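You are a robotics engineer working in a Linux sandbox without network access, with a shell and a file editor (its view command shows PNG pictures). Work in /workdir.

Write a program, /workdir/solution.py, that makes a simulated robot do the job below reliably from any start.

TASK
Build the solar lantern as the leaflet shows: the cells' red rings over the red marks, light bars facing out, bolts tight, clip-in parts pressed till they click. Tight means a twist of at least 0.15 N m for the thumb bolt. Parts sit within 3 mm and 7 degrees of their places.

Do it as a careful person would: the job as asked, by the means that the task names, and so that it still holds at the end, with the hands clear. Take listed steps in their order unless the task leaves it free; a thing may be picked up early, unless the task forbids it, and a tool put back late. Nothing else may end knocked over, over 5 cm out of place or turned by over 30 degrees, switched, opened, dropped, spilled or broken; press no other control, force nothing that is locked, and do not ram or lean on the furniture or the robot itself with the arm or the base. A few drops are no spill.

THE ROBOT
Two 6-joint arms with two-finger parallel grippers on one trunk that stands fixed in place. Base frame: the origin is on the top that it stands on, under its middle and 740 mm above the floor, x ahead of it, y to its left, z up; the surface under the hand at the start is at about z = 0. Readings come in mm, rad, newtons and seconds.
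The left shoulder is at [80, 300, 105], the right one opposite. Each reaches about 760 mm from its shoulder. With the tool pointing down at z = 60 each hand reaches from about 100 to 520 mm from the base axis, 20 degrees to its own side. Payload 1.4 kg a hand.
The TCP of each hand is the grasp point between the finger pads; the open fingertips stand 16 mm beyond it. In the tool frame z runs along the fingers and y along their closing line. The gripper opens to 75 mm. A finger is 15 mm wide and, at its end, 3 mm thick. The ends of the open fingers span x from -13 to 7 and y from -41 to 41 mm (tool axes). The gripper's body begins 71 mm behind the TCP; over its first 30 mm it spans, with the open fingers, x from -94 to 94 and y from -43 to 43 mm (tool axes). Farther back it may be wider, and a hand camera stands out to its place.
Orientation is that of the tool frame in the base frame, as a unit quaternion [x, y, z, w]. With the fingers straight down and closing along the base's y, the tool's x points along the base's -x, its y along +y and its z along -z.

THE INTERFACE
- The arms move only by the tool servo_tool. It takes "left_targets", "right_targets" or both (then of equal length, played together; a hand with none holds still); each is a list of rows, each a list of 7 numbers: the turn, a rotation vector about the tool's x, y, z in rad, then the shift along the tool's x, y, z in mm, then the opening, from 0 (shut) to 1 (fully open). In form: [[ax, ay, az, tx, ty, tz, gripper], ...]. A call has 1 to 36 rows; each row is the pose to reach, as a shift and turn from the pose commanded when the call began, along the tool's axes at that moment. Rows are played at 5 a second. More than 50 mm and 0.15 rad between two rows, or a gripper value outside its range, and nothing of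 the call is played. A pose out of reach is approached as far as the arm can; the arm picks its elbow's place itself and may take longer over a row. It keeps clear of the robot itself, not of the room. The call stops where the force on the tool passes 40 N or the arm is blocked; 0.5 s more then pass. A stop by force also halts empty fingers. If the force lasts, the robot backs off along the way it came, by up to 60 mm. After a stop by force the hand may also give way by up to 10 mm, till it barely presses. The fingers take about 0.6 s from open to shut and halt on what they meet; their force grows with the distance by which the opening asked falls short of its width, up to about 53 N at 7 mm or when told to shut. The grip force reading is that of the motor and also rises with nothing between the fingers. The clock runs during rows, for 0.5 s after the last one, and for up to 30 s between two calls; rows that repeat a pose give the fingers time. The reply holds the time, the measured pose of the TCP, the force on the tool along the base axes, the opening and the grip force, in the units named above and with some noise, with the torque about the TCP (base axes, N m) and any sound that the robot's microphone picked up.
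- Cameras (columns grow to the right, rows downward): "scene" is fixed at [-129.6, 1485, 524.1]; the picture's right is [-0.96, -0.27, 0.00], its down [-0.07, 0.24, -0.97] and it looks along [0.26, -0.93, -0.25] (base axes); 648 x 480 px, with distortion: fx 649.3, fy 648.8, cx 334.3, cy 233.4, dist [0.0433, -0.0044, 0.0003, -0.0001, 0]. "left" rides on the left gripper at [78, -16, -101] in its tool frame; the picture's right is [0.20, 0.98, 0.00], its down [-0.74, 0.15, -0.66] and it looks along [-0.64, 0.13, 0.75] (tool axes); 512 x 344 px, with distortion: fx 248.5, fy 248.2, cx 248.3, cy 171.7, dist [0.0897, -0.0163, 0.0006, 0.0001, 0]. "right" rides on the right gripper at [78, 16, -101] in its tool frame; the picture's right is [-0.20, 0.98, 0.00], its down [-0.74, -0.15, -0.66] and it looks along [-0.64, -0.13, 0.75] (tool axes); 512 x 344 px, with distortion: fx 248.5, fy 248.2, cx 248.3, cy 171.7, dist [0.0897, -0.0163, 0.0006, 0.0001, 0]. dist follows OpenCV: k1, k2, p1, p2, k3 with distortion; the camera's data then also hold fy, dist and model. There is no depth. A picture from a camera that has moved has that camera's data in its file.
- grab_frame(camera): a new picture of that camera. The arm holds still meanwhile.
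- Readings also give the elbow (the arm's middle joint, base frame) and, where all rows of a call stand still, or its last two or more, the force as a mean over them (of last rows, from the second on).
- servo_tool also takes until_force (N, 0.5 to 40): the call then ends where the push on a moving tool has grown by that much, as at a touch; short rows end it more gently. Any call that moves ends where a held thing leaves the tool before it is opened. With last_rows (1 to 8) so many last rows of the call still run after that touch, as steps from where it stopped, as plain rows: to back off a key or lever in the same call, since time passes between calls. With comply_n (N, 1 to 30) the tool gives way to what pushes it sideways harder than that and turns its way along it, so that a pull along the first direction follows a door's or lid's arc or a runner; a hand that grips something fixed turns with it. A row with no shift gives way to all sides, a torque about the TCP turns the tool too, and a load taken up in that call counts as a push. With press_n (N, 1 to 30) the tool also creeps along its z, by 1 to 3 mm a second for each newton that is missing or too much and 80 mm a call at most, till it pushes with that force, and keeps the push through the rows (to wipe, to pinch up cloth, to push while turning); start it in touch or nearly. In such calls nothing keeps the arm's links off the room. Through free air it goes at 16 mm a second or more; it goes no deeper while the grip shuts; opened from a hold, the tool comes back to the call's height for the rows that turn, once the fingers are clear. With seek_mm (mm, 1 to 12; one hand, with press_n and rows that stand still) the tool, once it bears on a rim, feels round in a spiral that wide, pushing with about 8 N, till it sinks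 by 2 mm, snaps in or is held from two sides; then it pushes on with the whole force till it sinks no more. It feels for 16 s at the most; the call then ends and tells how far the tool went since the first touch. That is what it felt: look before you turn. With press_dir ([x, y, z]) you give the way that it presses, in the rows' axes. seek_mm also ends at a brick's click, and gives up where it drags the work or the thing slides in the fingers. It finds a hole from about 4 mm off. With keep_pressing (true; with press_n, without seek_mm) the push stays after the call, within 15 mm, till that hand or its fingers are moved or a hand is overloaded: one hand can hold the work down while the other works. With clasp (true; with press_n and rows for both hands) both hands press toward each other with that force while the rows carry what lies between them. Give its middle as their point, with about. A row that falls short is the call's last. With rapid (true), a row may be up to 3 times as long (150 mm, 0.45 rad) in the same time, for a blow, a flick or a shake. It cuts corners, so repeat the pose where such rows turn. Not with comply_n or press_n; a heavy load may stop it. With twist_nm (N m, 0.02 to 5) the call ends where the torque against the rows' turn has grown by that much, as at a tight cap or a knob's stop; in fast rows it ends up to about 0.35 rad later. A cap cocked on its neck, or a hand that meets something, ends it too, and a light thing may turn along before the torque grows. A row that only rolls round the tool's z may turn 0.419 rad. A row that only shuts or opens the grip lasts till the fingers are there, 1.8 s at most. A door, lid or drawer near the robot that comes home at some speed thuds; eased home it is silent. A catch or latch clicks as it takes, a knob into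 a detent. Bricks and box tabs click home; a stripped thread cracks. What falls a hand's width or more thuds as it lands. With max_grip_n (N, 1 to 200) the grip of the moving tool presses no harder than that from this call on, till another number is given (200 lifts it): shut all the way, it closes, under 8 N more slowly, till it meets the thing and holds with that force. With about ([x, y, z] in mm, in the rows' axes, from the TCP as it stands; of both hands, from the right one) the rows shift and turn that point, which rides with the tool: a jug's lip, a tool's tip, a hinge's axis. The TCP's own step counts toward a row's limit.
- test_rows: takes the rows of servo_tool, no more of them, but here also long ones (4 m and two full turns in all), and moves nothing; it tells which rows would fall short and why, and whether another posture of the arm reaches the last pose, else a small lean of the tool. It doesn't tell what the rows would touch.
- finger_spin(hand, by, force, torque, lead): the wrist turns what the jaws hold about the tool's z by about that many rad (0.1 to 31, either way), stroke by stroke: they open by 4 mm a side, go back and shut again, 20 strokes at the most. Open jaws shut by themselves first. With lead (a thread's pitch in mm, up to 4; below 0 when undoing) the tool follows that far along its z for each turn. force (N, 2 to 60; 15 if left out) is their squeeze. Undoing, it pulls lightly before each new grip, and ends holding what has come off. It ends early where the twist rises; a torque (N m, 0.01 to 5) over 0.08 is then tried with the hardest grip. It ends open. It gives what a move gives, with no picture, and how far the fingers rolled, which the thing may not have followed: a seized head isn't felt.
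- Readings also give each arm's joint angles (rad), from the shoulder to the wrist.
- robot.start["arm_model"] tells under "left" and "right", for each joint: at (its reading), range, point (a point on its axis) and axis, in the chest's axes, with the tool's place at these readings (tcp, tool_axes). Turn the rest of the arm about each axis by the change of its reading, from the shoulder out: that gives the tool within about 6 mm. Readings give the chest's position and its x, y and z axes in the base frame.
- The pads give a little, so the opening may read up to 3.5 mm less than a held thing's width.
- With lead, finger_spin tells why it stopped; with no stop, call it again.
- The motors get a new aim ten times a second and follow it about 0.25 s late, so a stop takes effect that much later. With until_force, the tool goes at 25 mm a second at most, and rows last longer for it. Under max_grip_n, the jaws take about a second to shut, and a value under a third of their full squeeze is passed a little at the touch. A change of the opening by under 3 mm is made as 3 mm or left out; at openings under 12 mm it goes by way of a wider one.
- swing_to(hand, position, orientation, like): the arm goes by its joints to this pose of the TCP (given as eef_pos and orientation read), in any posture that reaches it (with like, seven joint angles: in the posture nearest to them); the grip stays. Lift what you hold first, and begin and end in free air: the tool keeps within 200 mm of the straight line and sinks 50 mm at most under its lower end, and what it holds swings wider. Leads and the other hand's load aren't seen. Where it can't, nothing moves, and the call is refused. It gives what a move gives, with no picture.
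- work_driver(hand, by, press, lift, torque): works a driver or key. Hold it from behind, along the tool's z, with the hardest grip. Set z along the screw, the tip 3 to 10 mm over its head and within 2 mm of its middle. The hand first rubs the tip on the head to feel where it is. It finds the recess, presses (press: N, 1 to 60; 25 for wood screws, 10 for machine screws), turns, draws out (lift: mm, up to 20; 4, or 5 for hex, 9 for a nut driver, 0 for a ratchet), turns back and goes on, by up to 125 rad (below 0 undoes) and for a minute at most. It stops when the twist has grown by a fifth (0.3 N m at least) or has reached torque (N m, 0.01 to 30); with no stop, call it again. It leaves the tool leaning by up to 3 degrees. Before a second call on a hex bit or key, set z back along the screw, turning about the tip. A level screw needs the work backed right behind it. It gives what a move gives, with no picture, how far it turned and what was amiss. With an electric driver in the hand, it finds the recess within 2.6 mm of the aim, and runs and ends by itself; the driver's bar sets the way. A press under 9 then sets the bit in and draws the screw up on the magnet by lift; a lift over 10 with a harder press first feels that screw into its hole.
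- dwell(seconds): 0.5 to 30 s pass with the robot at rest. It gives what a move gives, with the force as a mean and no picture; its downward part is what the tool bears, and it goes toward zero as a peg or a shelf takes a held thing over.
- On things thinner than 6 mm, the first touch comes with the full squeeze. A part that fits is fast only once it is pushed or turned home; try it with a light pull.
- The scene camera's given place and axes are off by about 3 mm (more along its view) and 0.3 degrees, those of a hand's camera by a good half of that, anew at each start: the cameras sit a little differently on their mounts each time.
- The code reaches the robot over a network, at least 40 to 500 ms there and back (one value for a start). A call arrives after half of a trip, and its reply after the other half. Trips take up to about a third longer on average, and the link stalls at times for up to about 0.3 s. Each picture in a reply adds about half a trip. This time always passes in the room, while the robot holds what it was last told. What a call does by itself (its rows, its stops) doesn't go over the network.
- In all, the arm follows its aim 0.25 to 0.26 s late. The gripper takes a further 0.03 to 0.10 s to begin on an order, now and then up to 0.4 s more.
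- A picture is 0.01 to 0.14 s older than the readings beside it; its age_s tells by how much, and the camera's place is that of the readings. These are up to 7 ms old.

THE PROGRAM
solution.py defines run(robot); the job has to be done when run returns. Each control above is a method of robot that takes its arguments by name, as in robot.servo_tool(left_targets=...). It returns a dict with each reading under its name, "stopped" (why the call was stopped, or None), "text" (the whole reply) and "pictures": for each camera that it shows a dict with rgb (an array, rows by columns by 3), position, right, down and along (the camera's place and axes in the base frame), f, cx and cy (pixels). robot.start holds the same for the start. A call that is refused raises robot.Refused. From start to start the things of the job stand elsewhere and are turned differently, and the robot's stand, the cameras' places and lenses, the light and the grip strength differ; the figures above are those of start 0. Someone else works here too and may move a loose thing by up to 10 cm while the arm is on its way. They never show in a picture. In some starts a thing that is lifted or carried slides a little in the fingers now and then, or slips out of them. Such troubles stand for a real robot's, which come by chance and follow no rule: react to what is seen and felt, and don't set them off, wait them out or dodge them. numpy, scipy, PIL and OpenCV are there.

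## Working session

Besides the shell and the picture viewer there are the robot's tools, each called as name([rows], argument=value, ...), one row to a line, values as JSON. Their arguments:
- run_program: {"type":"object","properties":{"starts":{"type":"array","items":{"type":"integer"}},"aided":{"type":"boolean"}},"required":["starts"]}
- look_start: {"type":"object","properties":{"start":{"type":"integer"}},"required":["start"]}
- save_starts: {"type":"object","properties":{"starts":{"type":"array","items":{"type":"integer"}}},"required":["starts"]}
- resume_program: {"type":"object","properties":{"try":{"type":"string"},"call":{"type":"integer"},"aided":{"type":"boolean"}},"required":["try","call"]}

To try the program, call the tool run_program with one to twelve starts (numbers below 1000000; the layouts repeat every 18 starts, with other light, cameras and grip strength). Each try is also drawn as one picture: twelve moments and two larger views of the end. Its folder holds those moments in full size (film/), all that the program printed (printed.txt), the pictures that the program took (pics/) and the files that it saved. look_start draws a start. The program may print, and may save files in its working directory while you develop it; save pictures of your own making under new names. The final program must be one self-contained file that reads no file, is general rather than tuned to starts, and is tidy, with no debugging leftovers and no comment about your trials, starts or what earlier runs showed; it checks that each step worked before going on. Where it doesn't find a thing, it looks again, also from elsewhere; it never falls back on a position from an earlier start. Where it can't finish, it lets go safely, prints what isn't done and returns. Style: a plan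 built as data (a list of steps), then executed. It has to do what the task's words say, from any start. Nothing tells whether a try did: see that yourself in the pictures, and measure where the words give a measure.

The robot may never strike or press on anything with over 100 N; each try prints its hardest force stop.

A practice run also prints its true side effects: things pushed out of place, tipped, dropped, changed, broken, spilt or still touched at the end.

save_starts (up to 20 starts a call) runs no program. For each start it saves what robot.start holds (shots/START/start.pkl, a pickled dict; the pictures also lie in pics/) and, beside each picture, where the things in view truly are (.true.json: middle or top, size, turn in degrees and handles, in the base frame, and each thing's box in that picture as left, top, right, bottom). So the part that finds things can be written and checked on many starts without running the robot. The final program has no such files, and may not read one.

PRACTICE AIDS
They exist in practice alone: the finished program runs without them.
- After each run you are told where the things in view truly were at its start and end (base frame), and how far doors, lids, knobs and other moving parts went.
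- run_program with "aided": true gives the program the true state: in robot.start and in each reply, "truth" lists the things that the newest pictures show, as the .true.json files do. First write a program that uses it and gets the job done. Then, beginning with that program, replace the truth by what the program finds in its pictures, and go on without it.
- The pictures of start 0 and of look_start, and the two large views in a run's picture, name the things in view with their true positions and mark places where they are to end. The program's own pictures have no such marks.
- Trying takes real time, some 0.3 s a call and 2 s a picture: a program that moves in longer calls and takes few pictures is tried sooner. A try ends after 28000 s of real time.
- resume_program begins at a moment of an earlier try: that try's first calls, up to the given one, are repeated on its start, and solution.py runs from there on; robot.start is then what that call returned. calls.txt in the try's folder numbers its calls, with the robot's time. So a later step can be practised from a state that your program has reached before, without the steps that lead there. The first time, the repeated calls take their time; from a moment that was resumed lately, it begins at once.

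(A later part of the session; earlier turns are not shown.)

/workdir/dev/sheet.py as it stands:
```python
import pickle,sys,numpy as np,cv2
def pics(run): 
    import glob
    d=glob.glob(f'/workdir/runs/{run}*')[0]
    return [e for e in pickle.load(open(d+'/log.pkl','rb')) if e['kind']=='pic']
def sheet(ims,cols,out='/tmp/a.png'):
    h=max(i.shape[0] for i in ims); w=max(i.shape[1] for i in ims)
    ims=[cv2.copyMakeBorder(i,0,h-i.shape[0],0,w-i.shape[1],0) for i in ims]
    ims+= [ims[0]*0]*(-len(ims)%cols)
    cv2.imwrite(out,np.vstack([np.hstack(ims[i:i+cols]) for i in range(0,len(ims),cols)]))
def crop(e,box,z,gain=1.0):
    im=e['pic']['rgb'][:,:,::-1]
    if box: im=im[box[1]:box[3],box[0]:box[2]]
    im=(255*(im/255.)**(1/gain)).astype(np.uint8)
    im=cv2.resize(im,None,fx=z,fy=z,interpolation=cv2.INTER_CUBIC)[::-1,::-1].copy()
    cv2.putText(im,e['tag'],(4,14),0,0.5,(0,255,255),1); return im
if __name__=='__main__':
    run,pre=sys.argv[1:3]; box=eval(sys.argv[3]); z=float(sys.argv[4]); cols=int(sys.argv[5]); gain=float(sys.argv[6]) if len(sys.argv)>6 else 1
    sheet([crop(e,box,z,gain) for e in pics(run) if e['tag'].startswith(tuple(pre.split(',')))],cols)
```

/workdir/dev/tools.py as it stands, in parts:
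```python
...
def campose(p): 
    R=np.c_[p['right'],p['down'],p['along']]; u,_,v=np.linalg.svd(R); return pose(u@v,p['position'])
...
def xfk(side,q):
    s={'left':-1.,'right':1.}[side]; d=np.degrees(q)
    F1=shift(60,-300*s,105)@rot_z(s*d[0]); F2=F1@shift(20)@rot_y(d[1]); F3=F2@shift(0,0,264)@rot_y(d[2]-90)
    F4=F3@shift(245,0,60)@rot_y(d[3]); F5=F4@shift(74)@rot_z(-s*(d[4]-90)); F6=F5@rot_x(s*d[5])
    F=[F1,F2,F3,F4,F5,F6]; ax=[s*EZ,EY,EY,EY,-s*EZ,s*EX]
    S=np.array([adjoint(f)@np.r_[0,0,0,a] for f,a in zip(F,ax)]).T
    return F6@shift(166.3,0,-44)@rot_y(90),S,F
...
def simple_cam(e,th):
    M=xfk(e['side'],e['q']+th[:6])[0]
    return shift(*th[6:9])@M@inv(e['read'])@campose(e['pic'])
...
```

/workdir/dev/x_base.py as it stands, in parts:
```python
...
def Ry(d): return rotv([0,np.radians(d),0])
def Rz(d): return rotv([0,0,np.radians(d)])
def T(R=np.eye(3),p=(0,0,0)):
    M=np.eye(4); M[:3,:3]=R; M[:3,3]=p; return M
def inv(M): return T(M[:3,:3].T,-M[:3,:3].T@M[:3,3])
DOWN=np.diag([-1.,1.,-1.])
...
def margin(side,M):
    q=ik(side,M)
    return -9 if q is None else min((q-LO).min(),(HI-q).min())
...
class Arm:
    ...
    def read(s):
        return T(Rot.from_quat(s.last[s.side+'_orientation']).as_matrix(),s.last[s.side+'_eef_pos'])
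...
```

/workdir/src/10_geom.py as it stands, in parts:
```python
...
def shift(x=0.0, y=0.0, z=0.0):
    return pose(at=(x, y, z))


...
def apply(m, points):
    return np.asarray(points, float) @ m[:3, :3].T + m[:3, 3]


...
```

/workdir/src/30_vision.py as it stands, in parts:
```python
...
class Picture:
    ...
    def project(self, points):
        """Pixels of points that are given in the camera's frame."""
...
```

View /tmp/a.png

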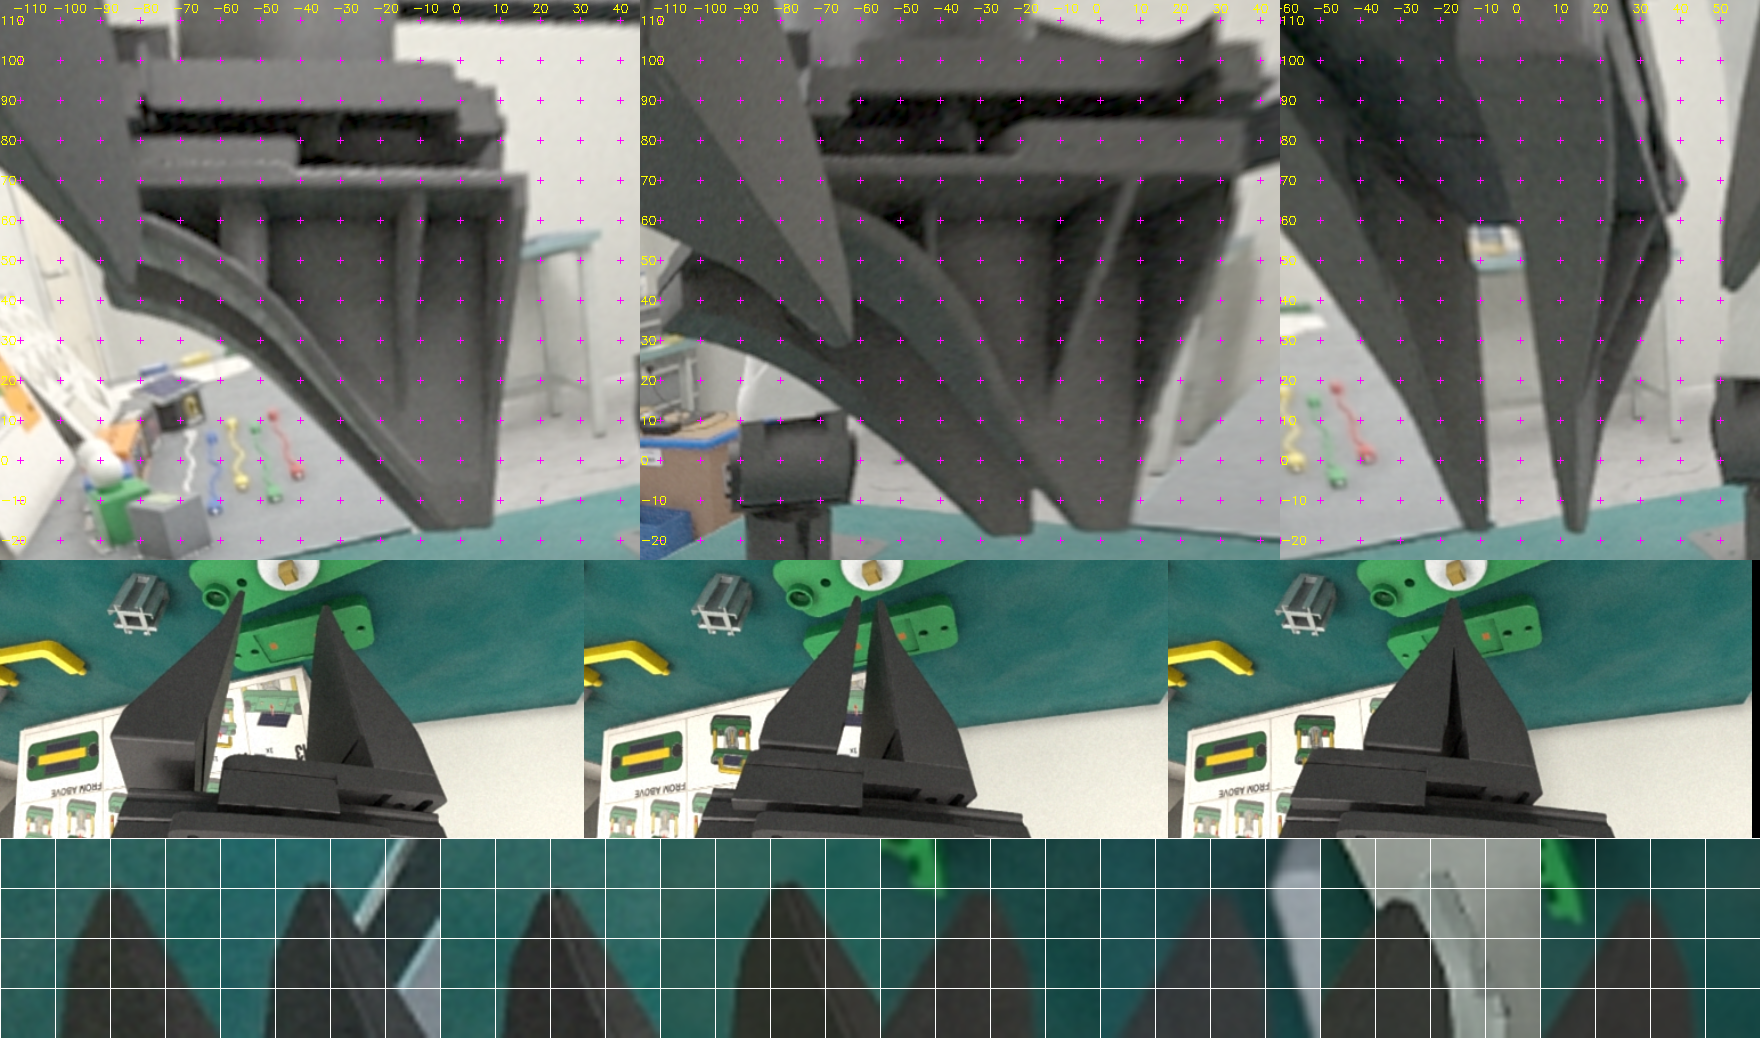

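View /tmp/b.png

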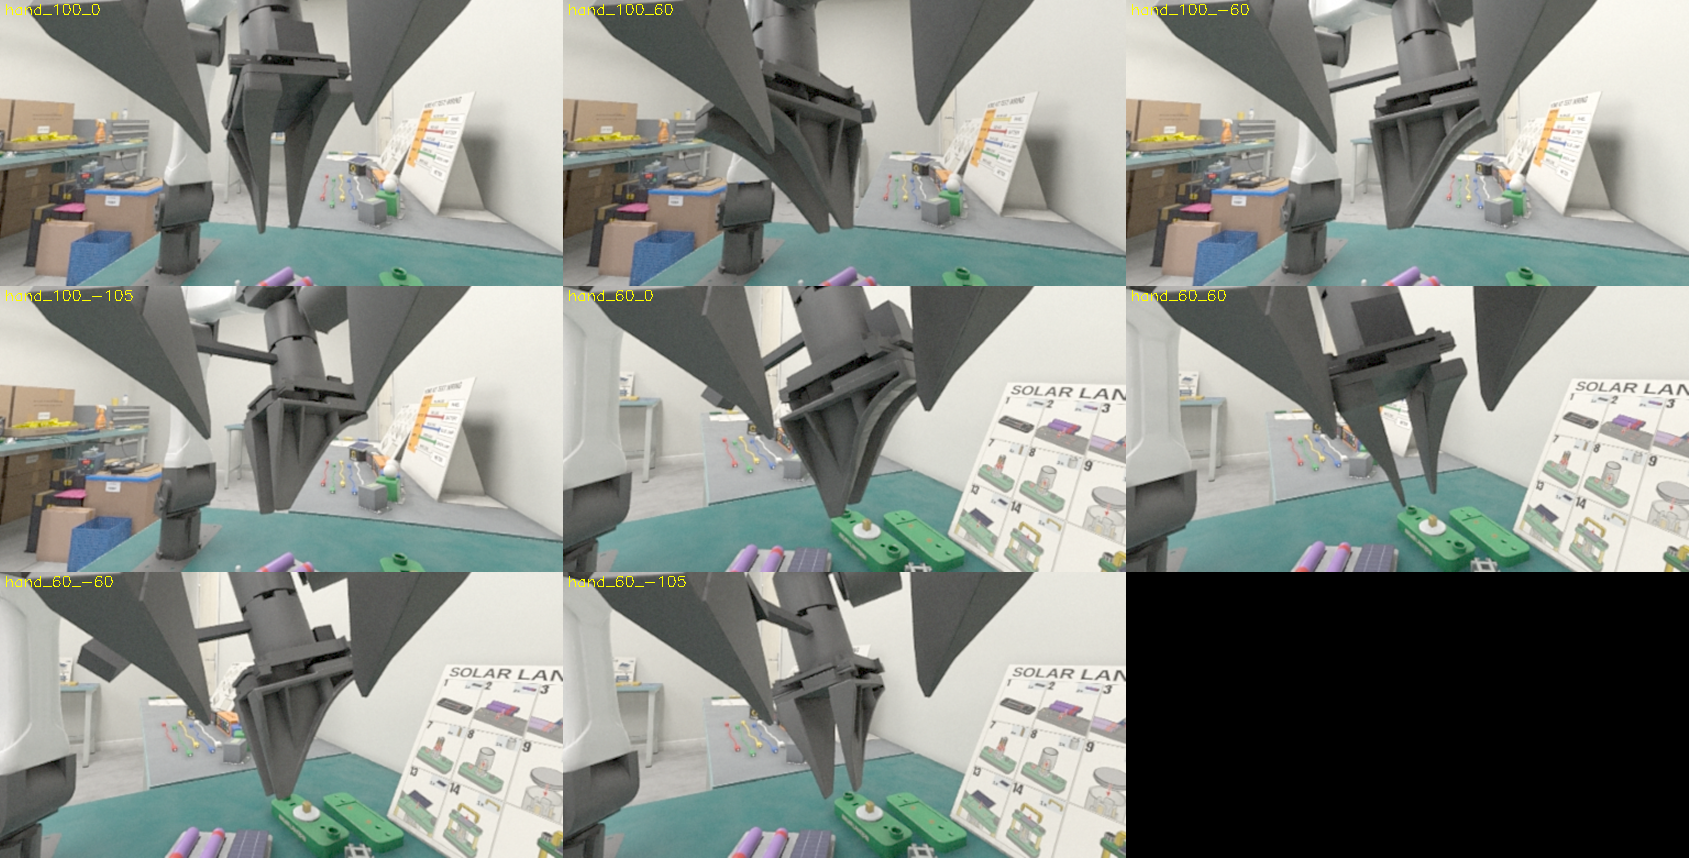

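```bash
cd /workdir; cat > /tmp/h1.py <<'E'
exec(open('/workdir/dev/tools.py').read())
par,th,thr,objs,osig,L,R=pickle.load(open('/workdir/dev/b5.pkl','rb'))
E={e['tag']:e for e in pics('006')}
# z, far x, near x, inner y, outer y
SEC=[(16.5,-5,6,0,2.5),(0,-19,7,0,6.5),(-42,-50,10,0.5,17),(-60,-76,11.5,1,23),(-71,-90,12,1,23)]
def hulls(w,side):
    H=[]
    for s in(-1,1):
        for a,b in zip(SEC,SEC[1:]):
            H.append([(x,s*(w/2+y),c[0]) for c in(a,b) for x in c[1:3] for y in c[3:]])
    B=lambda x0,x1,y0,y1,z0,z1:list(itertools.product((x0,x1),(y0,y1),(z0,z1)))
    H.append(B(-92,8,-43,43,-101,-71)); H.append(B(-74,-14,-30,30,-175,-101))
    m=-1 if side=='left' else 1
    H.append(B(68,104,16*m-18,16*m+18,-128,-92))
    return [np.array(h,float) for h in H]
def wire(e,cam,T,w,side,box,z):
    pic=Picture(e['pic']); im=(255*(pic.rgb[box[1]:box[3],box[0]:box[2],::-1]/255)**(1/1.8)).astype(np.uint8); im=cv2.resize(im,None,fx=z,fy=z,interpolation=cv2.INTER_CUBIC)
    for h in hulls(w,side):
        for a,b in itertools.combinations(range(8),2):
            if bin(a^b).count('1')==1:
                P=apply(inv(cam)@T,np.linspace(h[a],h[b],8))
                if (P[:,2]<10).any(): continue
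                q=(pic.project(P)-box[:2]+.5)*z-.5
                cv2.polylines(im,[np.rint(q*16).astype(np.int32)],False,(255,0,255),1,cv2.LINE_AA,4)
    return im
ims=[]
for t in('grip_0.75','grip_0.25','grip_0'):
    e=E[t]; ims.append(wire(e,inv(e['read'])@campose(e['pic']),np.eye(4),e['w'],'left',(100,110,400,310),2))
for t,b in(('hand_100_0',(150,40,450,240)),('hand_100_-60',(150,40,450,240)),('hand_100_60',(150,40,450,240)),('hand_60_0',(130,50,430,250)),('hand_60_60',(130,50,430,250)),('hand_60_-60',(170,50,470,250))):
    e=E[t]; c=simple_cam(e,thr); Tl=shift(*th[6:])@xfk('left',e['otherq']+th[:6])[0]
    ims.append(wire(e,c,Tl,22.5,'left',b,2)[::-1,::-1])
sheet(ims,3)
E
python3 /tmp/h1.py
```

```text
(no output)
```

View /tmp/a.png

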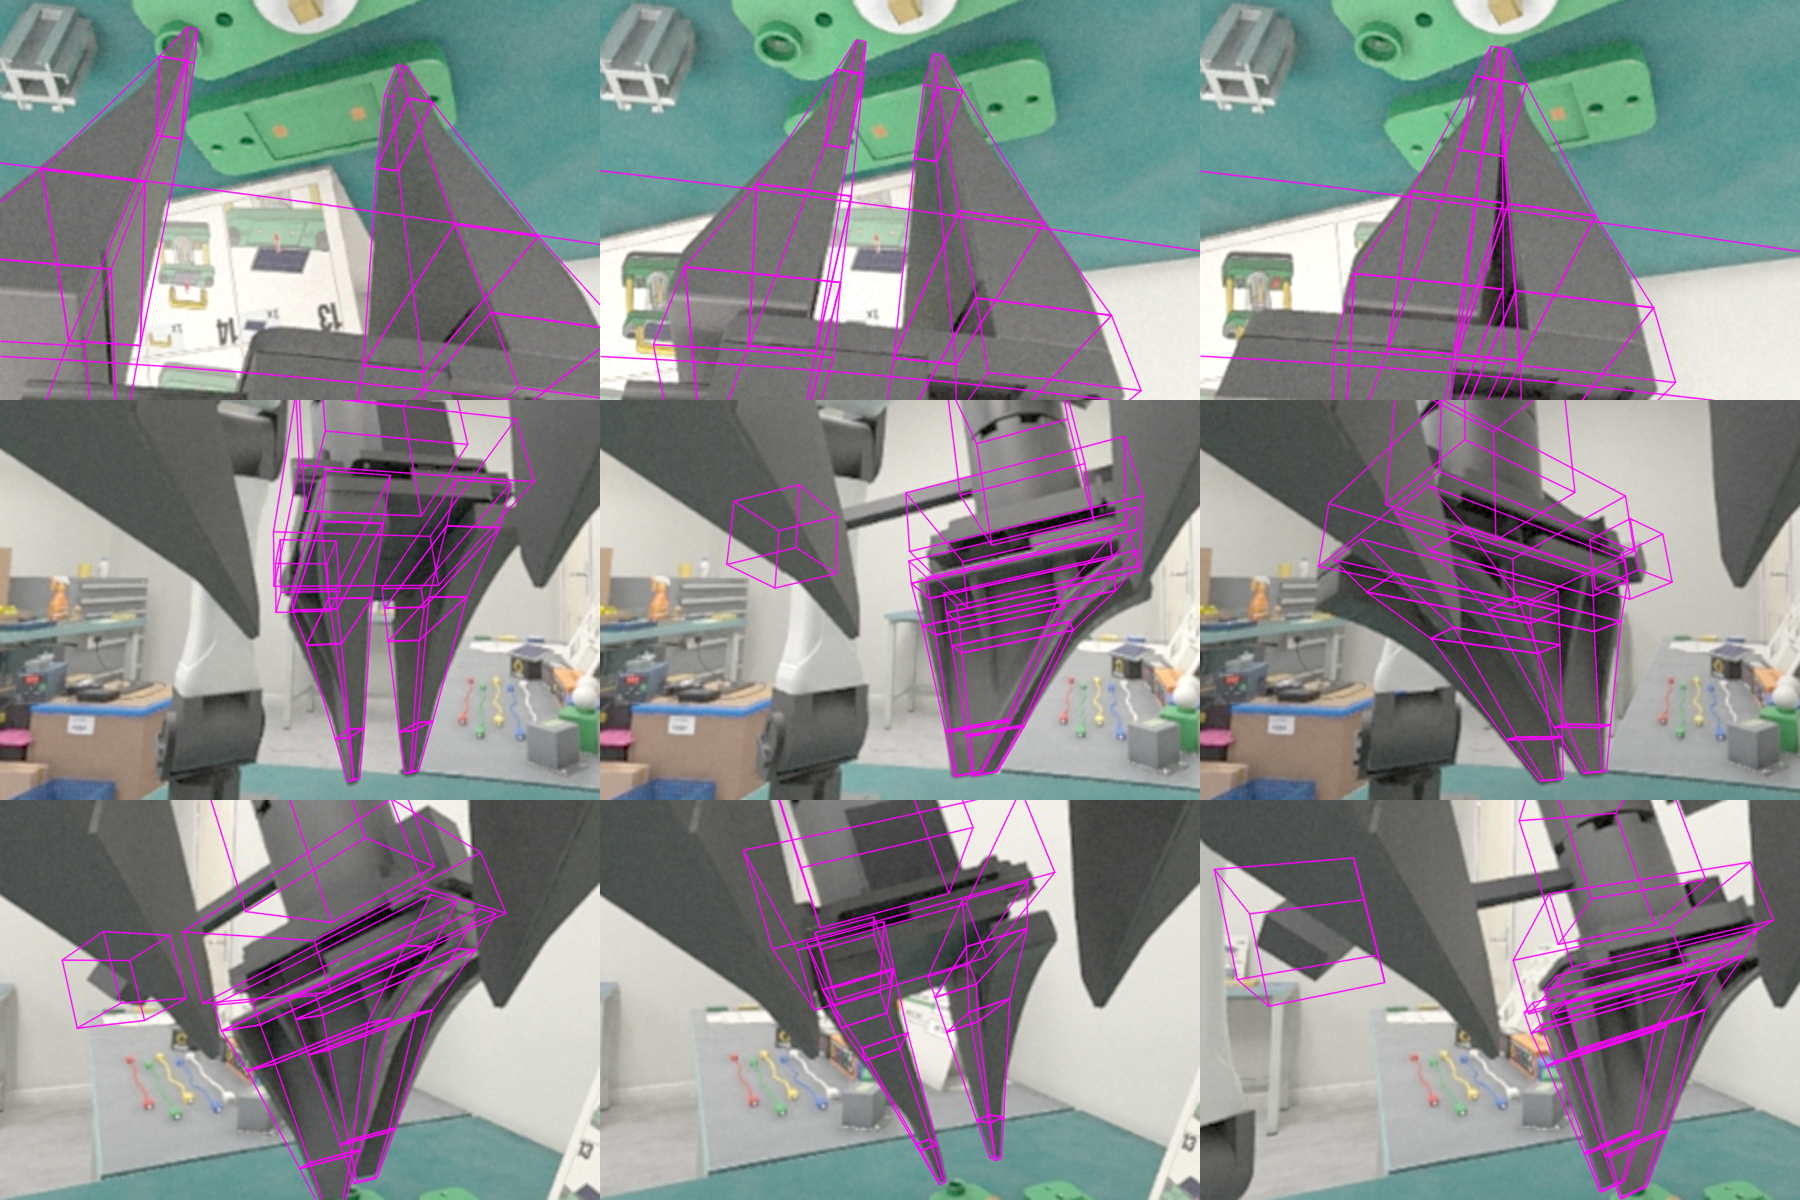

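```bash
cd /workdir; cat > /tmp/r1.py <<'E'
import sys; sys.path.insert(0,'/workdir/dev')
from x_base import *
def ok(M): return margin('right',M)>0.07
for lean,name in((0,'down'),(5,'out5'),(10,'out10'),(20,'out20'),(40,'out40'),(60,'out60'),(90,'out90'),(-15,'in15'),(-30,'in30')):
  for roll in(0,60,100):
    row=[]
    for r in range(100,701,50):
        zs=[z for z in range(10,420,5) if ok(T(Ry(-lean)@Rz(roll)@DOWN,[60+r,-300,z]))]
        row.append(f'{zs[0]}-{zs[-1]}' if zs else '-')
    print(name,roll,' '.join(f'{x:>7}' for x in row))
E
python3 /tmp/r1.py; cat /tmp/lay.py | head -30
```

```text
down 0  10-130  10-150  10-160  10-160  10-150  10-130   10-95   10-35       -       -       -       -       -
down 60  10-120  10-145  10-155  10-160  10-155  10-140  10-110   10-65       -       -       -       -       -
down 100  10-100  10-130  10-150  10-160  10-160  10-150  10-130   10-95   10-35       -       -       -       -
out5 0  10-135  10-160  10-175  10-180  10-175  10-155  10-125   10-80       -       -       -       -       -
out5 60  10-125  10-155  10-175  10-180  10-180  10-165  10-145  10-105   10-35       -       -       -       -
out5 100  10-105  10-145  10-165  10-180  10-185  10-175  10-160  10-130   10-85       -       -       -       -
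out10 0  10-145  10-175  10-195  10-200  10-195  10-185  10-160  10-115   10-40       -       -       -       -
out10 60  10-135  10-170  10-190  10-200  10-200  10-195  10-175  10-140   10-85       -       -       -       -
out10 100  10-115  10-155  10-185  10-200  10-205  10-205  10-190  10-165  10-125   10-50       -       -       -
out20 0  10-170  10-205  10-230  10-240  10-245  10-235  10-215  10-185  10-130   10-25       -       -       -
out20 60  10-150  10-200  10-230  10-245  10-250  10-245  10-230  10-205  10-160   10-85       -       -       -
out20 100  10-120  10-185  10-225  10-245  10-260  10-260  10-250  10-230  10-200  10-145   10-35       -       -
out40 0  45-235  10-285  10-315  10-335  10-340  10-340  10-325  10-300  10-260  10-205  10-125       -       -
out40 60   10-95  10-270  10-320  10-340  10-350  10-355  10-345  10-325  10-290  10-240  10-170   10-55       -
out40 100   10-45  25-235  25-320  10-350  10-365  10-370  10-370  10-355  10-325  10-280  10-220  10-135       -
out60 0       - 120-395  50-415  40-415  10-415  10-415  10-415  10-400  10-370  10-330  10-280  10-210   10-95
out60 60   15-30  45-275  65-415  60-415  20-415  10-415  10-415  10-415  10-395  10-355  10-310  10-240  10-140
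out60 100   10-55  60-140  90-415  90-415  65-415  10-415  10-415  10-415  10-415  10-395  10-350  10-290  10-205
out90 0       -       - 240-415 165-415 160-415 115-415  85-415  70-415  40-415  10-415  10-415  10-395  10-330
out90 60       -       - 240-415 190-415 180-415 130-415 105-415  90-415  60-415  15-415  10-415  10-415  10-350
out90 100  10-105   10-90 260-415 220-415 205-415 155-415 135-415 120-415  90-415  40-415  10-415  10-415  10-380
in15 0  10-105  10-115  10-110  10-100   10-75   10-40       -       -       -       -       -       -       -
in15 60   10-95  10-105  10-110  10-100   10-80   10-50       -       -       -       -       -       -       -
in15 100   10-80   10-95  10-100  10-100   10-85   10-65   10-25       -       -       -       -       -       -
in30 0   10-85   10-80   10-65   10-35       -       -       -       -       -       -       -       -       -
in30 60   10-75   10-70   10-60   10-35       -       -       -       -       -       -       -       -       -
in30 100   10-60   10-60   10-55   10-35       -       -       -       -       -       -       -       -       -
import json, numpy as np, cv2, pickle
W=[]
for s in range(18):
    t=json.load(open(f'shots/{s}/pics/000_scene.true.json'))
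    im=np.full((330,480,3),255,np.uint8)
    def P(x,y): return (int((480-y)*0.5),int((620-x)*0.5))
    for y in (300,-300): cv2.circle(im,P(60,y),18,(0,0,0),2)
    for x in t['things']:
        c=x['centre']; sz=x['size']
        b=cv2.boxPoints(((c[0],c[1]),(sz[0],sz[1]),x['yaw']))
        col={'lantern foot':(0,0,0),'lantern deck':(0,160,0),'lantern roof':(0,200,100),'lantern cell':(200,0,150),'dimmer board':(255,0,0)}.get(x['name'],(0,0,200))
        cv2.polylines(im,[np.array([P(*p) for p in b])],True,col,1)
        cv2.putText(im,x['name'].split()[-1][:4],P(c[0],c[1]),0,0.35,col,1)
    cv2.putText(im,str(s),(5,20),0,0.7,(0,0,0),2); cv2.rectangle(im,(0,0),(479,329),(128,128,128))
    W.append(im)
    d=pickle.load(open(f'shots/{s}/start.pkl','rb'))
    print(s,d['pictures']['scene']['position'],d['pictures']['scene']['f'],[ (d['pictures'][k]['f'],d['pictures'][k]['cx'],d['pictures'][k]['cy'],d['pictures'][k]['dist'][0]) for k in ('left','right')],len(t['things']))
W+=[W[0]*0]*2
cv2.imwrite('/tmp/a.png',np.vstack([np.hstack(W[4*i:4*i+4]) for i in range(5)]))
```

```bash
cd /workdir; python3 - <<'E'
import json,glob,numpy as np
for s in range(18):
    T={}
    for f in glob.glob(f'shots/{s}/pics/000_*.true.json'):
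        for x in json.load(open(f))['things']:
            T[(x['name'],tuple(x['centre']))]=x
    out=[]
    for n in('foot','deck','roof','board','bar','pillar','bolt','cell','core','globe','disc','knob','stopper','handle','panel'):
        xs=[x for x in T.values() if x['name'].split()[-1]==n]
        if xs:
            c=np.mean([x['centre'] for x in xs],0); x=xs[0]
            out.append(f"{n[:3]}{c[0]:.0f},{c[1]:.0f}"+(f"/{x['yaw']:.0f}" if n in('foot','deck','roof','board','bar','pillar') else '')+(f"t{x['tilt']}" if x['tilt'] and n not in('cell','bolt') else ''))
    print(s,' '.join(out))
E
```

```text
0 foo282,14/174 dec415,238/-84 roo501,213/-92 boa207,176/-122 bar367,-164/-95 pil456,-184/-83 bol466,-258 cel250,238 cor410,117 dis206,-87 sto264,-134t90
1 foo282,-100/101 dec423,264/-80 roo510,188/-92 boa260,216/-95 bar367,-183/-90 pil441,-124/-80 cel270,292 glo155,73 dis359,-319 kno277,-280 sto208,-18t90
2 foo380,12/96 dec382,273/-90 roo501,150/-88 boa232,219/-92 bar404,-223/-90 pil492,-137/-91 cel239,295 glo233,-179 dis332,-315 kno446,21 sto269,85t90
3 foo328,-99/-167 dec412,170/-88 roo505,133/-89 boa257,109/-92 bar329,-260/-97 pil480,-240/-95 cel264,184 cor190,-77 glo333,-410 dis456,-4 kno189,5
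4 foo308,-71/-28 dec428,118/-92 roo509,105/-90 boa217,139/-122 bar369,-249/-90 pil478,-166/-90 bol478,-241 cel246,211 cor217,-223 glo97,-119 kno453,-350 sto445,245t90
5 foo421,96/151 dec241,94/-135 roo488,250/-106 boa288,326/-85 bar378,-105/-102 pil496,-24/-96 cel285,402 cor398,204 glo93,-104 dis280,-109 kno426,418
6 foo319,-64/-124 dec427,146/-93 roo505,91/-89 boa265,94/-90 bar388,-249/-99 pil479,-215/-95 cel269,170 cor405,-405 glo204,-92 dis237,-203 kno316,-206
7 foo270,-19/-6 dec413,129/-84 roo506,229/-88 bar305,-166/-76 pil440,-135/-92 bol438,-236 cor540,-279 glo415,-10 dis135,-224 kno377,-90 sto243,392t90
8 foo195,-160/-173 dec380,201/-112 roo506,191/-88 boa188,114/-76 bar373,-170/-95 pil490,-128/-103 bol473,-202 cel174,188 dis320,-315 kno462,7 sto311,354t90
9 foo365,296/157 dec416,613/-82 roo558,497/-70 boa265,494/-90 bar350,75/-64 pil457,168/-92 cel269,570 cor173,419 glo136,41 dis222,124 kno401,441
10 foo376,58/-86 dec399,229/-75 roo510,188/-92 boa196,151/-78 bar408,-211/-94 pil500,-75/-91 cel185,226 cor492,-270 glo483,66 dis279,-81 sto208,358t90
11 foo290,21/1 dec422,198/-90 roo507,214/-92 boa265,206/-87 bar336,-222/-90 pil450,-104/-84 cel265,282 cor415,85 glo106,-71 dis186,-317 kno382,-55
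12 foo146,-64/-12 dec389,233/-93 roo499,228/-89 bar318,-226/-111 pil448,-158/-88 bol451,-233 cel236,294 cor191,-210 glo223,29 dis326,-69 kno311,-5
13 foo275,298/-97 dec376,469/-92 roo453,442/-92 boa220,474/-91 bar309,51/-88 pil430,183/-86 bol437,109 cor141,108 glo171,207 dis130,-29 kno174,357 sto247,184t90
14 foo276,-85/-88 dec421,63/82 roo506,65/-92 boa265,94/-90 bar368,-250/-101 pil463,-276/-78 cel269,170 glo381,-90 dis235,-408 kno145,121 sto237,-190t90
15 foo366,94/-130 dec418,275/-91 roo501,274/-92 boa182,273/-100 bar334,-104/-77 pil472,-76/-101 cel217,344 cor466,91 glo245,-67 dis115,-147 kno513,89 sto234,446t90
16 foo175,-73/-174 dec415,234/-95 roo502,172/-92 boa191,209/-105 bar346,-208/-102 pil486,-106/-85 cel216,281 cor273,-263 glo317,-59 dis599,-262 kno420,-283
17 foo201,-207/-10 dec454,147/-72 roo488,-76/-92 bar337,-298/-85 pil456,-224/-91 cel269,170 cor419,-80 glo320,-93 dis205,-114 kno258,-66 sto146,-88t90
```

```bash
cd /workdir; python3 - <<'E'
exec(open('/workdir/dev/tools.py').read())
for s in range(18):
    d=pickle.load(open(f'shots/{s}/start.pkl','rb'))
    if s==0:
        print(d.keys()); print(d['arm_model']['left']); print({k:v for k,v in d['pictures']['left'].items() if k!='rgb'}); print({k:v for k,v in d.items() if k not in('pictures','arm_model','text','truth')})
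    m=d['arm_model']; 
    J=m['left']['joints'] if 'joints' in m['left'] else None
    print(s,d['chest position'],J[0]['point'],m['right']['joints'][0]['point'],d['left_eef_pos'],d['right_eef_pos'], np.median(d['pictures']['left']['rgb'][:100,300:400].reshape(-1,3),0))
E
```

```text
dict_keys(['stopped', 'text', 'time', 'left_eef_pos', 'left_orientation', 'left_contact_force', 'left_torque', 'left_gripper_width', 'left_grip_force', 'left_joint angles', 'left_elbow', 'right_eef_pos', 'right_orientation', 'right_contact_force', 'right_torque', 'right_gripper_width', 'right_grip_force', 'right_joint angles', 'right_elbow', 'chest position', 'chest axes', 'pictures', 'arm_model'])
{'at': [0.00838, 0.43005, 0.0, 1.3097, 1.41808, 1.56242, 0.00908], 'range': [[-2.58309, 3.01942], [-1.53589, 2.05949], [0.0, 0.0], [0.03491, 3.05433], [-1.53589, 1.53589], [0.03491, 3.10669], [-2.05949, 2.05949]], 'point': [[60.0, 300.0, -40.9], [80.0, 299.8, 0.0], [80.0, 299.8, 0.0], [190.0, 298.9, 240.0], [441.6, 296.7, 258.0], [479.9, 296.4, 183.3], [439.9, 296.5, 148.7]], 'axis': [[0.0, 0.0, -1.0], [0.0085, 1.0, 0.0], [0.0, 0.0, 0.0], [0.0085, 1.0, 0.0], [0.0085, 1.0, 0.0], [0.9998, -0.0085, -0.0162], [0.0163, 0.0083, 0.9998]], 'slides': [False, False, False, False, False, False, False], 'tcp': [393.7, 295.4, 18.4], 'tool_axes': [[-0.9999, -0.0006, 0.0163], [-0.0007, 1.0, -0.0083], [-0.0163, -0.0083, -0.9998]]}
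{'position': array([317.4, 280.6, 225.8]), 'right': array([-0.2 ,  0.98, -0.  ]), 'down': array([0.75, 0.16, 0.64]), 'along': array([ 0.63,  0.13, -0.77]), 'f': 248.5, 'cx': 248.3, 'cy': 171.7, 'fy': 248.2, 'dist': array([ 0.09, -0.02,  0.  ,  0.  ,  0.  ]), 'model': 'radial', 'age_s': 0.024}
{'stopped': None, 'time': 0.0, 'left_eef_pos': [393.8, 295.5, 123.1], 'left_orientation': [0.0, 1.0, -0.004, -0.008], 'left_contact_force': [-0.4, 0.7, -0.6], 'left_torque': [0.01, 0.01, -0.01], 'left_gripper_width': 75.0, 'left_grip_force': 0.0, 'left_joint angles': [0.009, 0.429, 0.0, 1.309, 1.417, 1.562, 0.009], 'left_elbow': [190.1, 298.9, 345.1], 'right_eef_pos': [397.6, -295.6, 124.3], 'right_orientation': [0.001, 1.0, 0.003, -0.007], 'right_contact_force': [-0.8, -0.1, 0.0], 'right_torque': [0.0, 0.02, 0.01], 'right_gripper_width': 75.0, 'right_grip_force': 0.0, 'right_joint angles': [0.007, 0.445, 0.0, 1.285, 1.426, 1.564, 0.009], 'right_elbow': [193.0, -299.0, 343.1], 'chest position': [-0.0, -0.0, 104.9], 'chest axes': [[1.0, 0.0, 0.0], [0.0, 1.0, 0.0], [0.0, 0.0, 1.0]]}Traceback (most recent call last):
  File "<stdin>", line 8, in <module>
TypeError: 'NoneType' object is not subscriptable
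```

```bash
cd /workdir; python3 - <<'E'
exec(open('/workdir/dev/tools.py').read())
np.set_printoptions(precision=5)
for s in range(18):
    d=pickle.load(open(f'shots/{s}/start.pkl','rb'))
    m=d['arm_model']
    if s==0: print(d['pictures']['left']['right'],d['pictures']['left']['position'])
    print(s,d['chest position'],m['left']['point'][:2],m['right']['point'][0],d['left_eef_pos'],d['right_eef_pos'], np.median(d['pictures']['left']['rgb'][:100,300:400].reshape(-1,3),0))
ims=[]
for s in (1,5,7,9,13,14,16,17):
    d=pickle.load(open(f'shots/{s}/start.pkl','rb'))
    ims+= [cv2.resize(d['pictures'][k]['rgb'][::-1,::-1,::-1],None,fx=.85,fy=.85) for k in('left','right')]
sheet(ims,4)
E
```

```text
[-0.204   0.9789 -0.0039] [317.4 280.6 225.8]
0 [-0.0, -0.0, 104.9] [[60.0, 300.0, -40.9], [80.0, 299.8, 0.0]] [60.0, -300.0, -40.9] [393.8, 295.5, 123.1] [397.6, -295.6, 124.3] [40. 98. 94.]
1 [0.1, 0.0, 104.8] [[60.0, 300.0, -40.9], [80.0, 299.8, 0.0]] [60.0, -300.0, -40.9] [395.6, 295.4, 121.5] [395.9, -295.2, 125.0] [ 42. 110. 108.]
2 [0.1, 0.0, 105.0] [[60.0, 300.0, -40.9], [80.0, 299.8, 0.0]] [60.0, -300.0, -40.9] [396.6, 295.1, 121.4] [397.8, -295.7, 124.3] [ 43. 107. 105.]
3 [0.1, -0.0, 105.0] [[60.0, 300.0, -40.9], [80.0, 299.8, 0.0]] [60.0, -300.0, -40.9] [396.4, 295.5, 121.3] [397.2, -295.9, 124.6] [ 41. 102. 101.]
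4 [0.0, 0.1, 105.0] [[60.0, 300.0, -40.9], [80.0, 299.8, 0.0]] [60.0, -300.0, -40.9] [396.3, 295.1, 121.0] [396.6, -295.5, 124.6] [ 44. 105. 101.]
5 [-0.2, 0.1, 104.9] [[60.0, 300.0, -40.9], [80.0, 299.8, 0.0]] [60.0, -300.0, -40.9] [396.6, 295.7, 121.2] [397.2, -295.8, 124.4] [160. 163. 164.]
6 [0.1, 0.0, 105.2] [[60.0, 300.0, -40.9], [80.0, 299.8, 0.0]] [60.0, -300.0, -40.9] [395.9, 295.5, 120.5] [396.9, -295.7, 123.9] [ 40. 105. 106.]
7 [-0.0, 0.1, 105.0] [[60.0, 300.0, -40.9], [80.0, 299.8, 0.0]] [60.0, -300.0, -40.9] [396.8, 295.3, 122.2] [387.0, -221.2, 125.8] [ 48. 115. 108.]
8 [-0.1, 0.2, 105.0] [[60.0, 300.0, -40.9], [80.0, 299.8, 0.0]] [60.0, -300.0, -40.9] [396.5, 296.1, 121.2] [397.4, -295.9, 124.4] [ 52. 116. 108.]
9 [-0.1, -0.0, 104.9] [[60.0, 300.0, -40.9], [69.4, 317.6, 0.0]] [60.0, -300.0, -40.9] [189.2, 628.9, 119.4] [397.1, -295.5, 124.2] [ 47. 116. 112.]
10 [-0.0, -0.0, 105.0] [[60.0, 300.0, -40.9], [80.0, 299.8, 0.0]] [60.0, -300.0, -40.9] [396.3, 295.8, 121.5] [397.3, -295.4, 124.5] [39. 92. 87.]
11 [-0.1, -0.1, 104.8] [[60.0, 300.0, -40.9], [80.0, 299.8, 0.0]] [60.0, -300.0, -40.9] [397.6, 296.1, 116.4] [396.7, -295.7, 123.9] [ 47. 112. 112.]
12 [-0.1, 0.0, 105.0] [[60.0, 300.0, -40.9], [80.0, 299.8, 0.0]] [60.0, -300.0, -40.9] [396.6, 295.7, 126.0] [396.6, -295.9, 123.8] [ 42. 102.  94.]
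13 [-0.0, -0.0, 105.1] [[60.0, 300.0, -40.9], [80.0, 299.8, 0.0]] [60.0, -300.0, -40.9] [396.3, 296.1, 120.9] [396.9, -296.1, 124.3] [31. 81. 77.]
14 [-0.1, 0.2, 105.1] [[60.0, 300.0, -40.9], [80.0, 299.8, 0.0]] [60.0, -300.0, -40.9] [396.6, 295.4, 120.5] [397.0, -296.0, 124.4] [ 47. 115. 113.]
15 [-0.0, 0.2, 105.1] [[60.0, 300.0, -40.9], [80.0, 299.8, 0.0]] [60.0, -300.0, -40.9] [397.4, 295.1, 126.3] [392.4, -295.3, 125.9] [38. 95. 90.]
16 [-0.0, -0.3, 105.0] [[60.0, 300.0, -40.9], [80.0, 299.8, 0.0]] [60.0, -300.0, -40.9] [396.5, 295.4, 121.2] [397.4, -295.2, 124.3] [ 40. 103. 104.]
17 [-0.1, 0.1, 104.9] [[60.0, 300.0, -40.9], [80.0, 299.8, 0.0]] [60.0, -300.0, -40.9] [397.9, 295.6, 127.5] [397.2, -296.0, 124.5] [40. 96. 88.]
```

View /tmp/a.png

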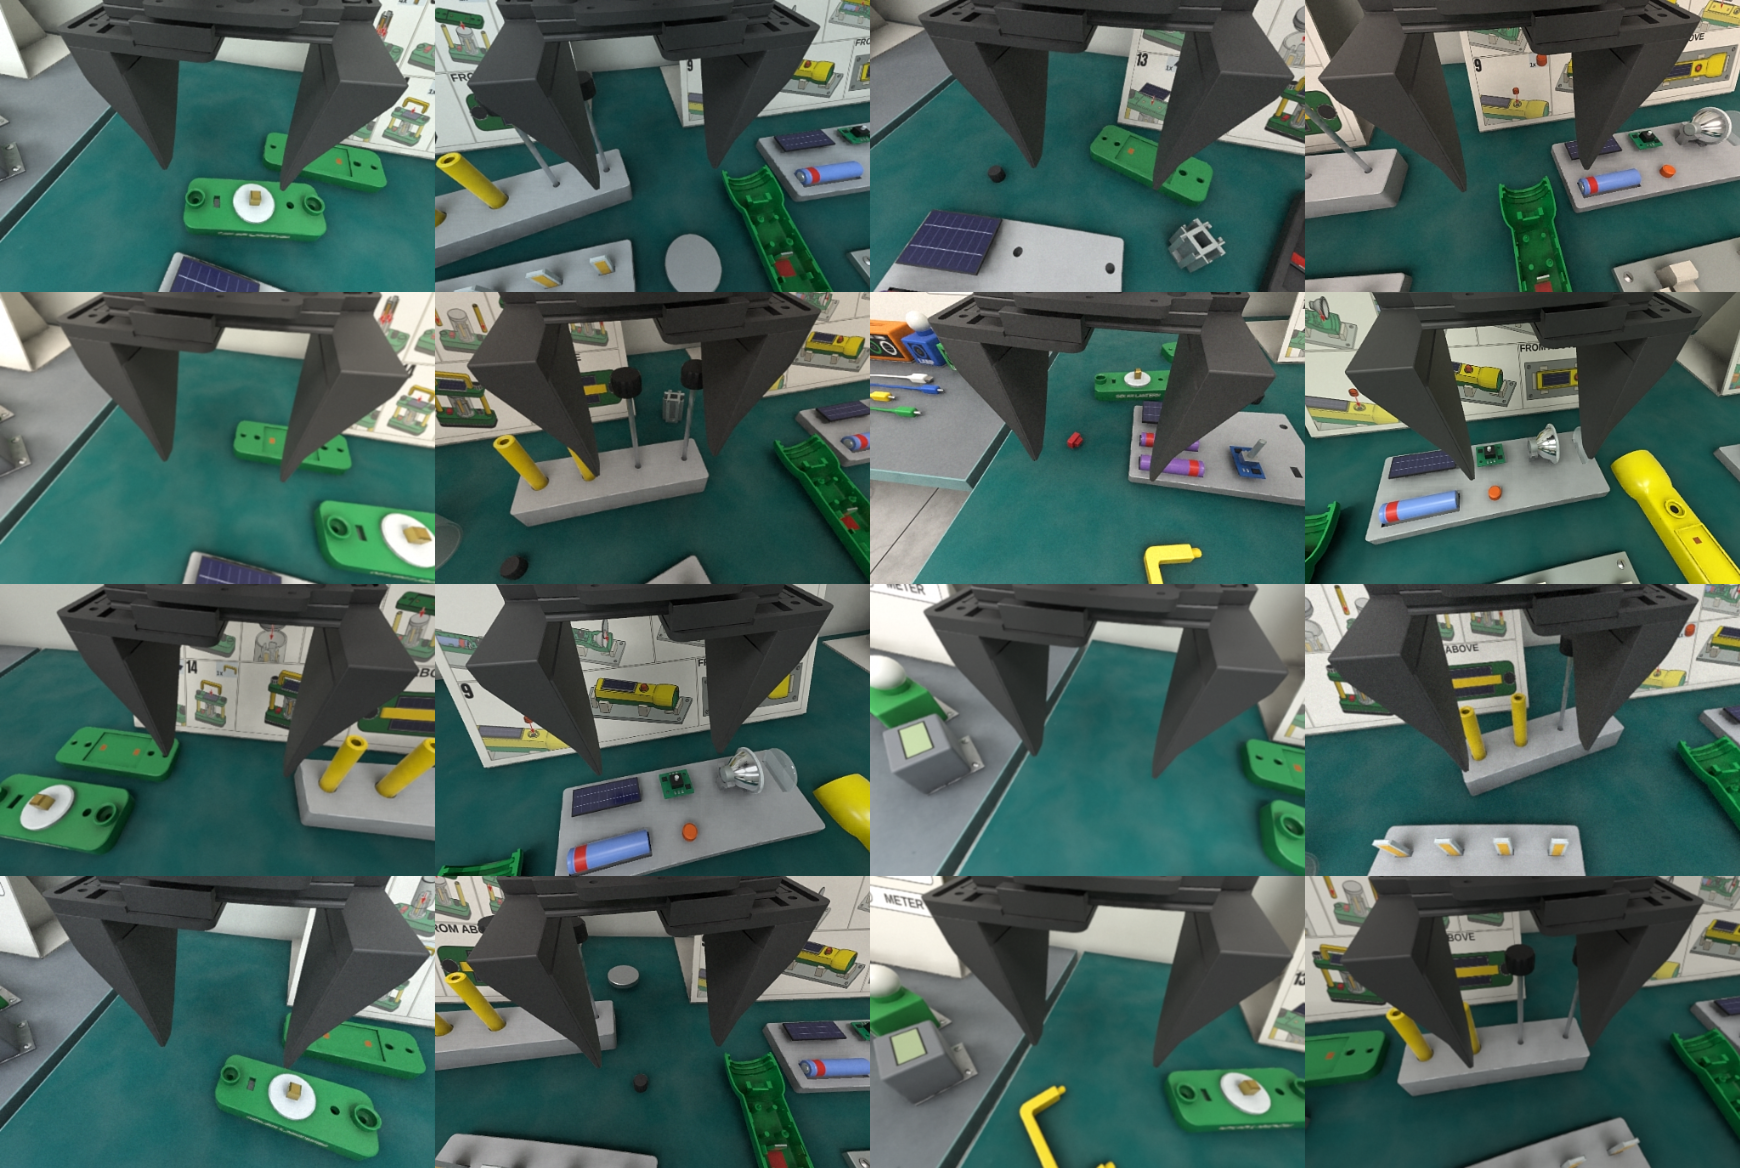

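```bash
cd /workdir; cat /tmp/t8.py | head -30; python3 - <<'E'
exec(open('/workdir/dev/tools.py').read())
par,th,thr,objs,osig,L,R=pickle.load(open('/workdir/dev/b5.pkl','rb'))
print([o[0] for o in objs]); print(len(L),len(R),L[0].keys()); print({k:round(float(v),1) for k,v in par.items()})
E
```

```text
exec(open('/workdir/dev/tools.py').read())
par,th,thr,objs,osig,L,R=pickle.load(open('/tmp/b5.pkl','rb'))
MASS=[(1,1.4,(0,0,130)),(2,1.0,(120,0,55)),(3,.45,(50,0,20)),(4,.4,(10,0,0)),(5,.7,(60,0,0))]
def torque(side,q):
    M,S,F=xfk(side,q); t=np.zeros(6)
    for k,m,c in MASS:
        p=apply(F[k],c); w=np.r_[0,0,-9.81*m,np.cross(p,[0,0,-9.81*m])]; t[:k+1]+=(S.T@w)[:k+1]/1000
    return t
def model(e,p):
    t=e.setdefault('tau',torque(e['side'],e['q']))
    M=xfk(e['side'],e['q']+p['dq']+p['c']*t)[0]
    base=shift(60,300*(1 if e['side']=='left' else -1),0)
    return base@step_of(p['base'])@inv(base)@M@step_of(p['tool'])@inv(e['read'])@campose(e['pic'])
SIG=dict(dq=[.05]*6,c=[1e-9,.005,.005,.05,.05,.05],base=[10,10,10,.02,.02,1e-9],tool=[10,10,10,.02,.02,.02])
for name,V in(('L',L),('R',R)):
  V=[v for v in V if np.linalg.eigvalsh(v['H'])[0]>3 and not v['e']['tag'].startswith('hyst')]
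  for use in (['dq'],['dq','c'],['dq','tool'],['dq','base'],['dq','c','tool'],['dq','c','base'],['dq','c','tool','base']):
    def unpack(x):
        p={k:np.zeros(6) for k in SIG}
        for i,k in enumerate(use): p[k]=x[6*i:6*i+6]*SIG[k]
        return p
    def f(x):
        p=unpack(x); r=[x]
        for v in V:
            W=np.linalg.inv(np.linalg.inv(v['H'])+np.diag([.4,.4,.4,.002,.002,.002])**2)
            r.append(np.linalg.cholesky(W).T@twist_of(inv(v['cam'])@model(v['e'],p)))
        return np.concatenate(r)
    s=least_squares(f,np.zeros(6*len(use)),loss='soft_l1'); p=unpack(s.x)
    res=np.array([twist_of(inv(model(v['e'],p)@inv(campose(v['e']['pic']))@v['e']['read'])@v['cam']@inv(campose(v['e']['pic']))@v['e']['read']) for v in V])
    print(name,len(V),use,round(s.cost),'rms',res[:,:3].std(0),res[:,3:].std(0)/DEG)
['deck', 'roof', 'foot', 'tray', 'cell', 'cell', 'board', 'panel', 'brack', 'prack', 'bar', 'bar', 'bar', 'bar', 'pillar', 'pillar', 'bolt', 'bolt', 'handle', 'stopper', 'disc', 'globe', 'knob', 'core']
61 51 dict_keys(['pic', 'cam', 'e', 'H', 'cam0'])
{'tL': 192.9, 'tW': 128.7, 'tH': 12.7, 'tr': 4.2, 'tcx': -52.3, 'tcy': -44.4, 'tcy2': -8.2, 'tcl': 67.8, 'tcw': 18.7, 'thx': 44.3, 'thy': 38.5, 'thd': 7.8, 'tsx': 72.5, 'tsy': -31.8, 'cell_l': 64.9, 'cell_d': 19.2, 'ring0': 18.2, 'ring1': 27.0, 'bT': 2.4, 'pot': 13.1, 'potz': 10.2, 'shaft': 5.9, 'panL': 66.1, 'panW': 44.0, 'panT': 3.8, 'kL': 170.4, 'kW': 44.1, 'kH': 17.5, 'qL': 192.7, 'qW': 56.1, 'qH': 31.6, 'qx': 0.0, 'barw': 12.1, 'bart': 3.1, 'strip': 7.2, 'stripz': 48.3, 'pil': 14.0, 'pili': 6.0, 'head': 21.2, 'headh': 12.2, 'shank': 4.8, 'hL': 94.4, 'hT': 12.3, 'hH': 39.8, 'hB': 9.5, 'hleg': 11.4, 'hpin': 7.1, 'hpz': 7.6, 'hr': 8.2, 'sH': 8.2, 'sl': 12.8, 'sw': 5.7, 'discz': 9.1, 'discp': 34.5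, 'gi': 43.5, 'go': 49.4, 'kd': 15.2, 'ci': 10.3, 'ct': 18.3, 'cs': 15.1, 'cw2': 18.4, 'cd': 13.0, 'co': 14.8, 'cg': 8.7, 'cfl': 2.0, 'dH': 20.4, 'dr': 12.8, 'dd': 42.3, 'dz': 24.7, 'pg': 9.7, 'so': 19.0, 'si': 14.6, 'sz': 28.0, 'sb': 24.0, 'sx': 60.1, 'sh': 5.8, 'px': -38.0, 'pl': 5.8, 'pw': 13.4, 'hx': 38.0, 'hd': 7.4, 'pz': 39.0, 'rr': 11.9, 'rl': 67.4, 'rw': 45.1, 'rd': 1.6, 'rhx': 41.6, 'rhd': 7.7, 'rbx': 60.2, 'rbd': 6.0, 'rpx': 22.0, 'rpl': 6.5, 'rpw': 8.6, 'rH': 16.0, 'fH': 14.8, 'fr': 12.4, 'cx': -10.2, 'cl': 67.6, 'cy': 11.1, 'cw': 19.1, 'cz': 5.8, 'bx': 38.1, 'bl': 23.7, 'bw': 41.8, 'bz': 12.4, 'bo': 10.9, 'bi': 6.2, 'bt': 20.0, 'bux': 60.3, 'mx': 14.4, 'ml': 13.5, 'mw': 16.3, 'tw': 8.1, 'tz': 15.4}
```

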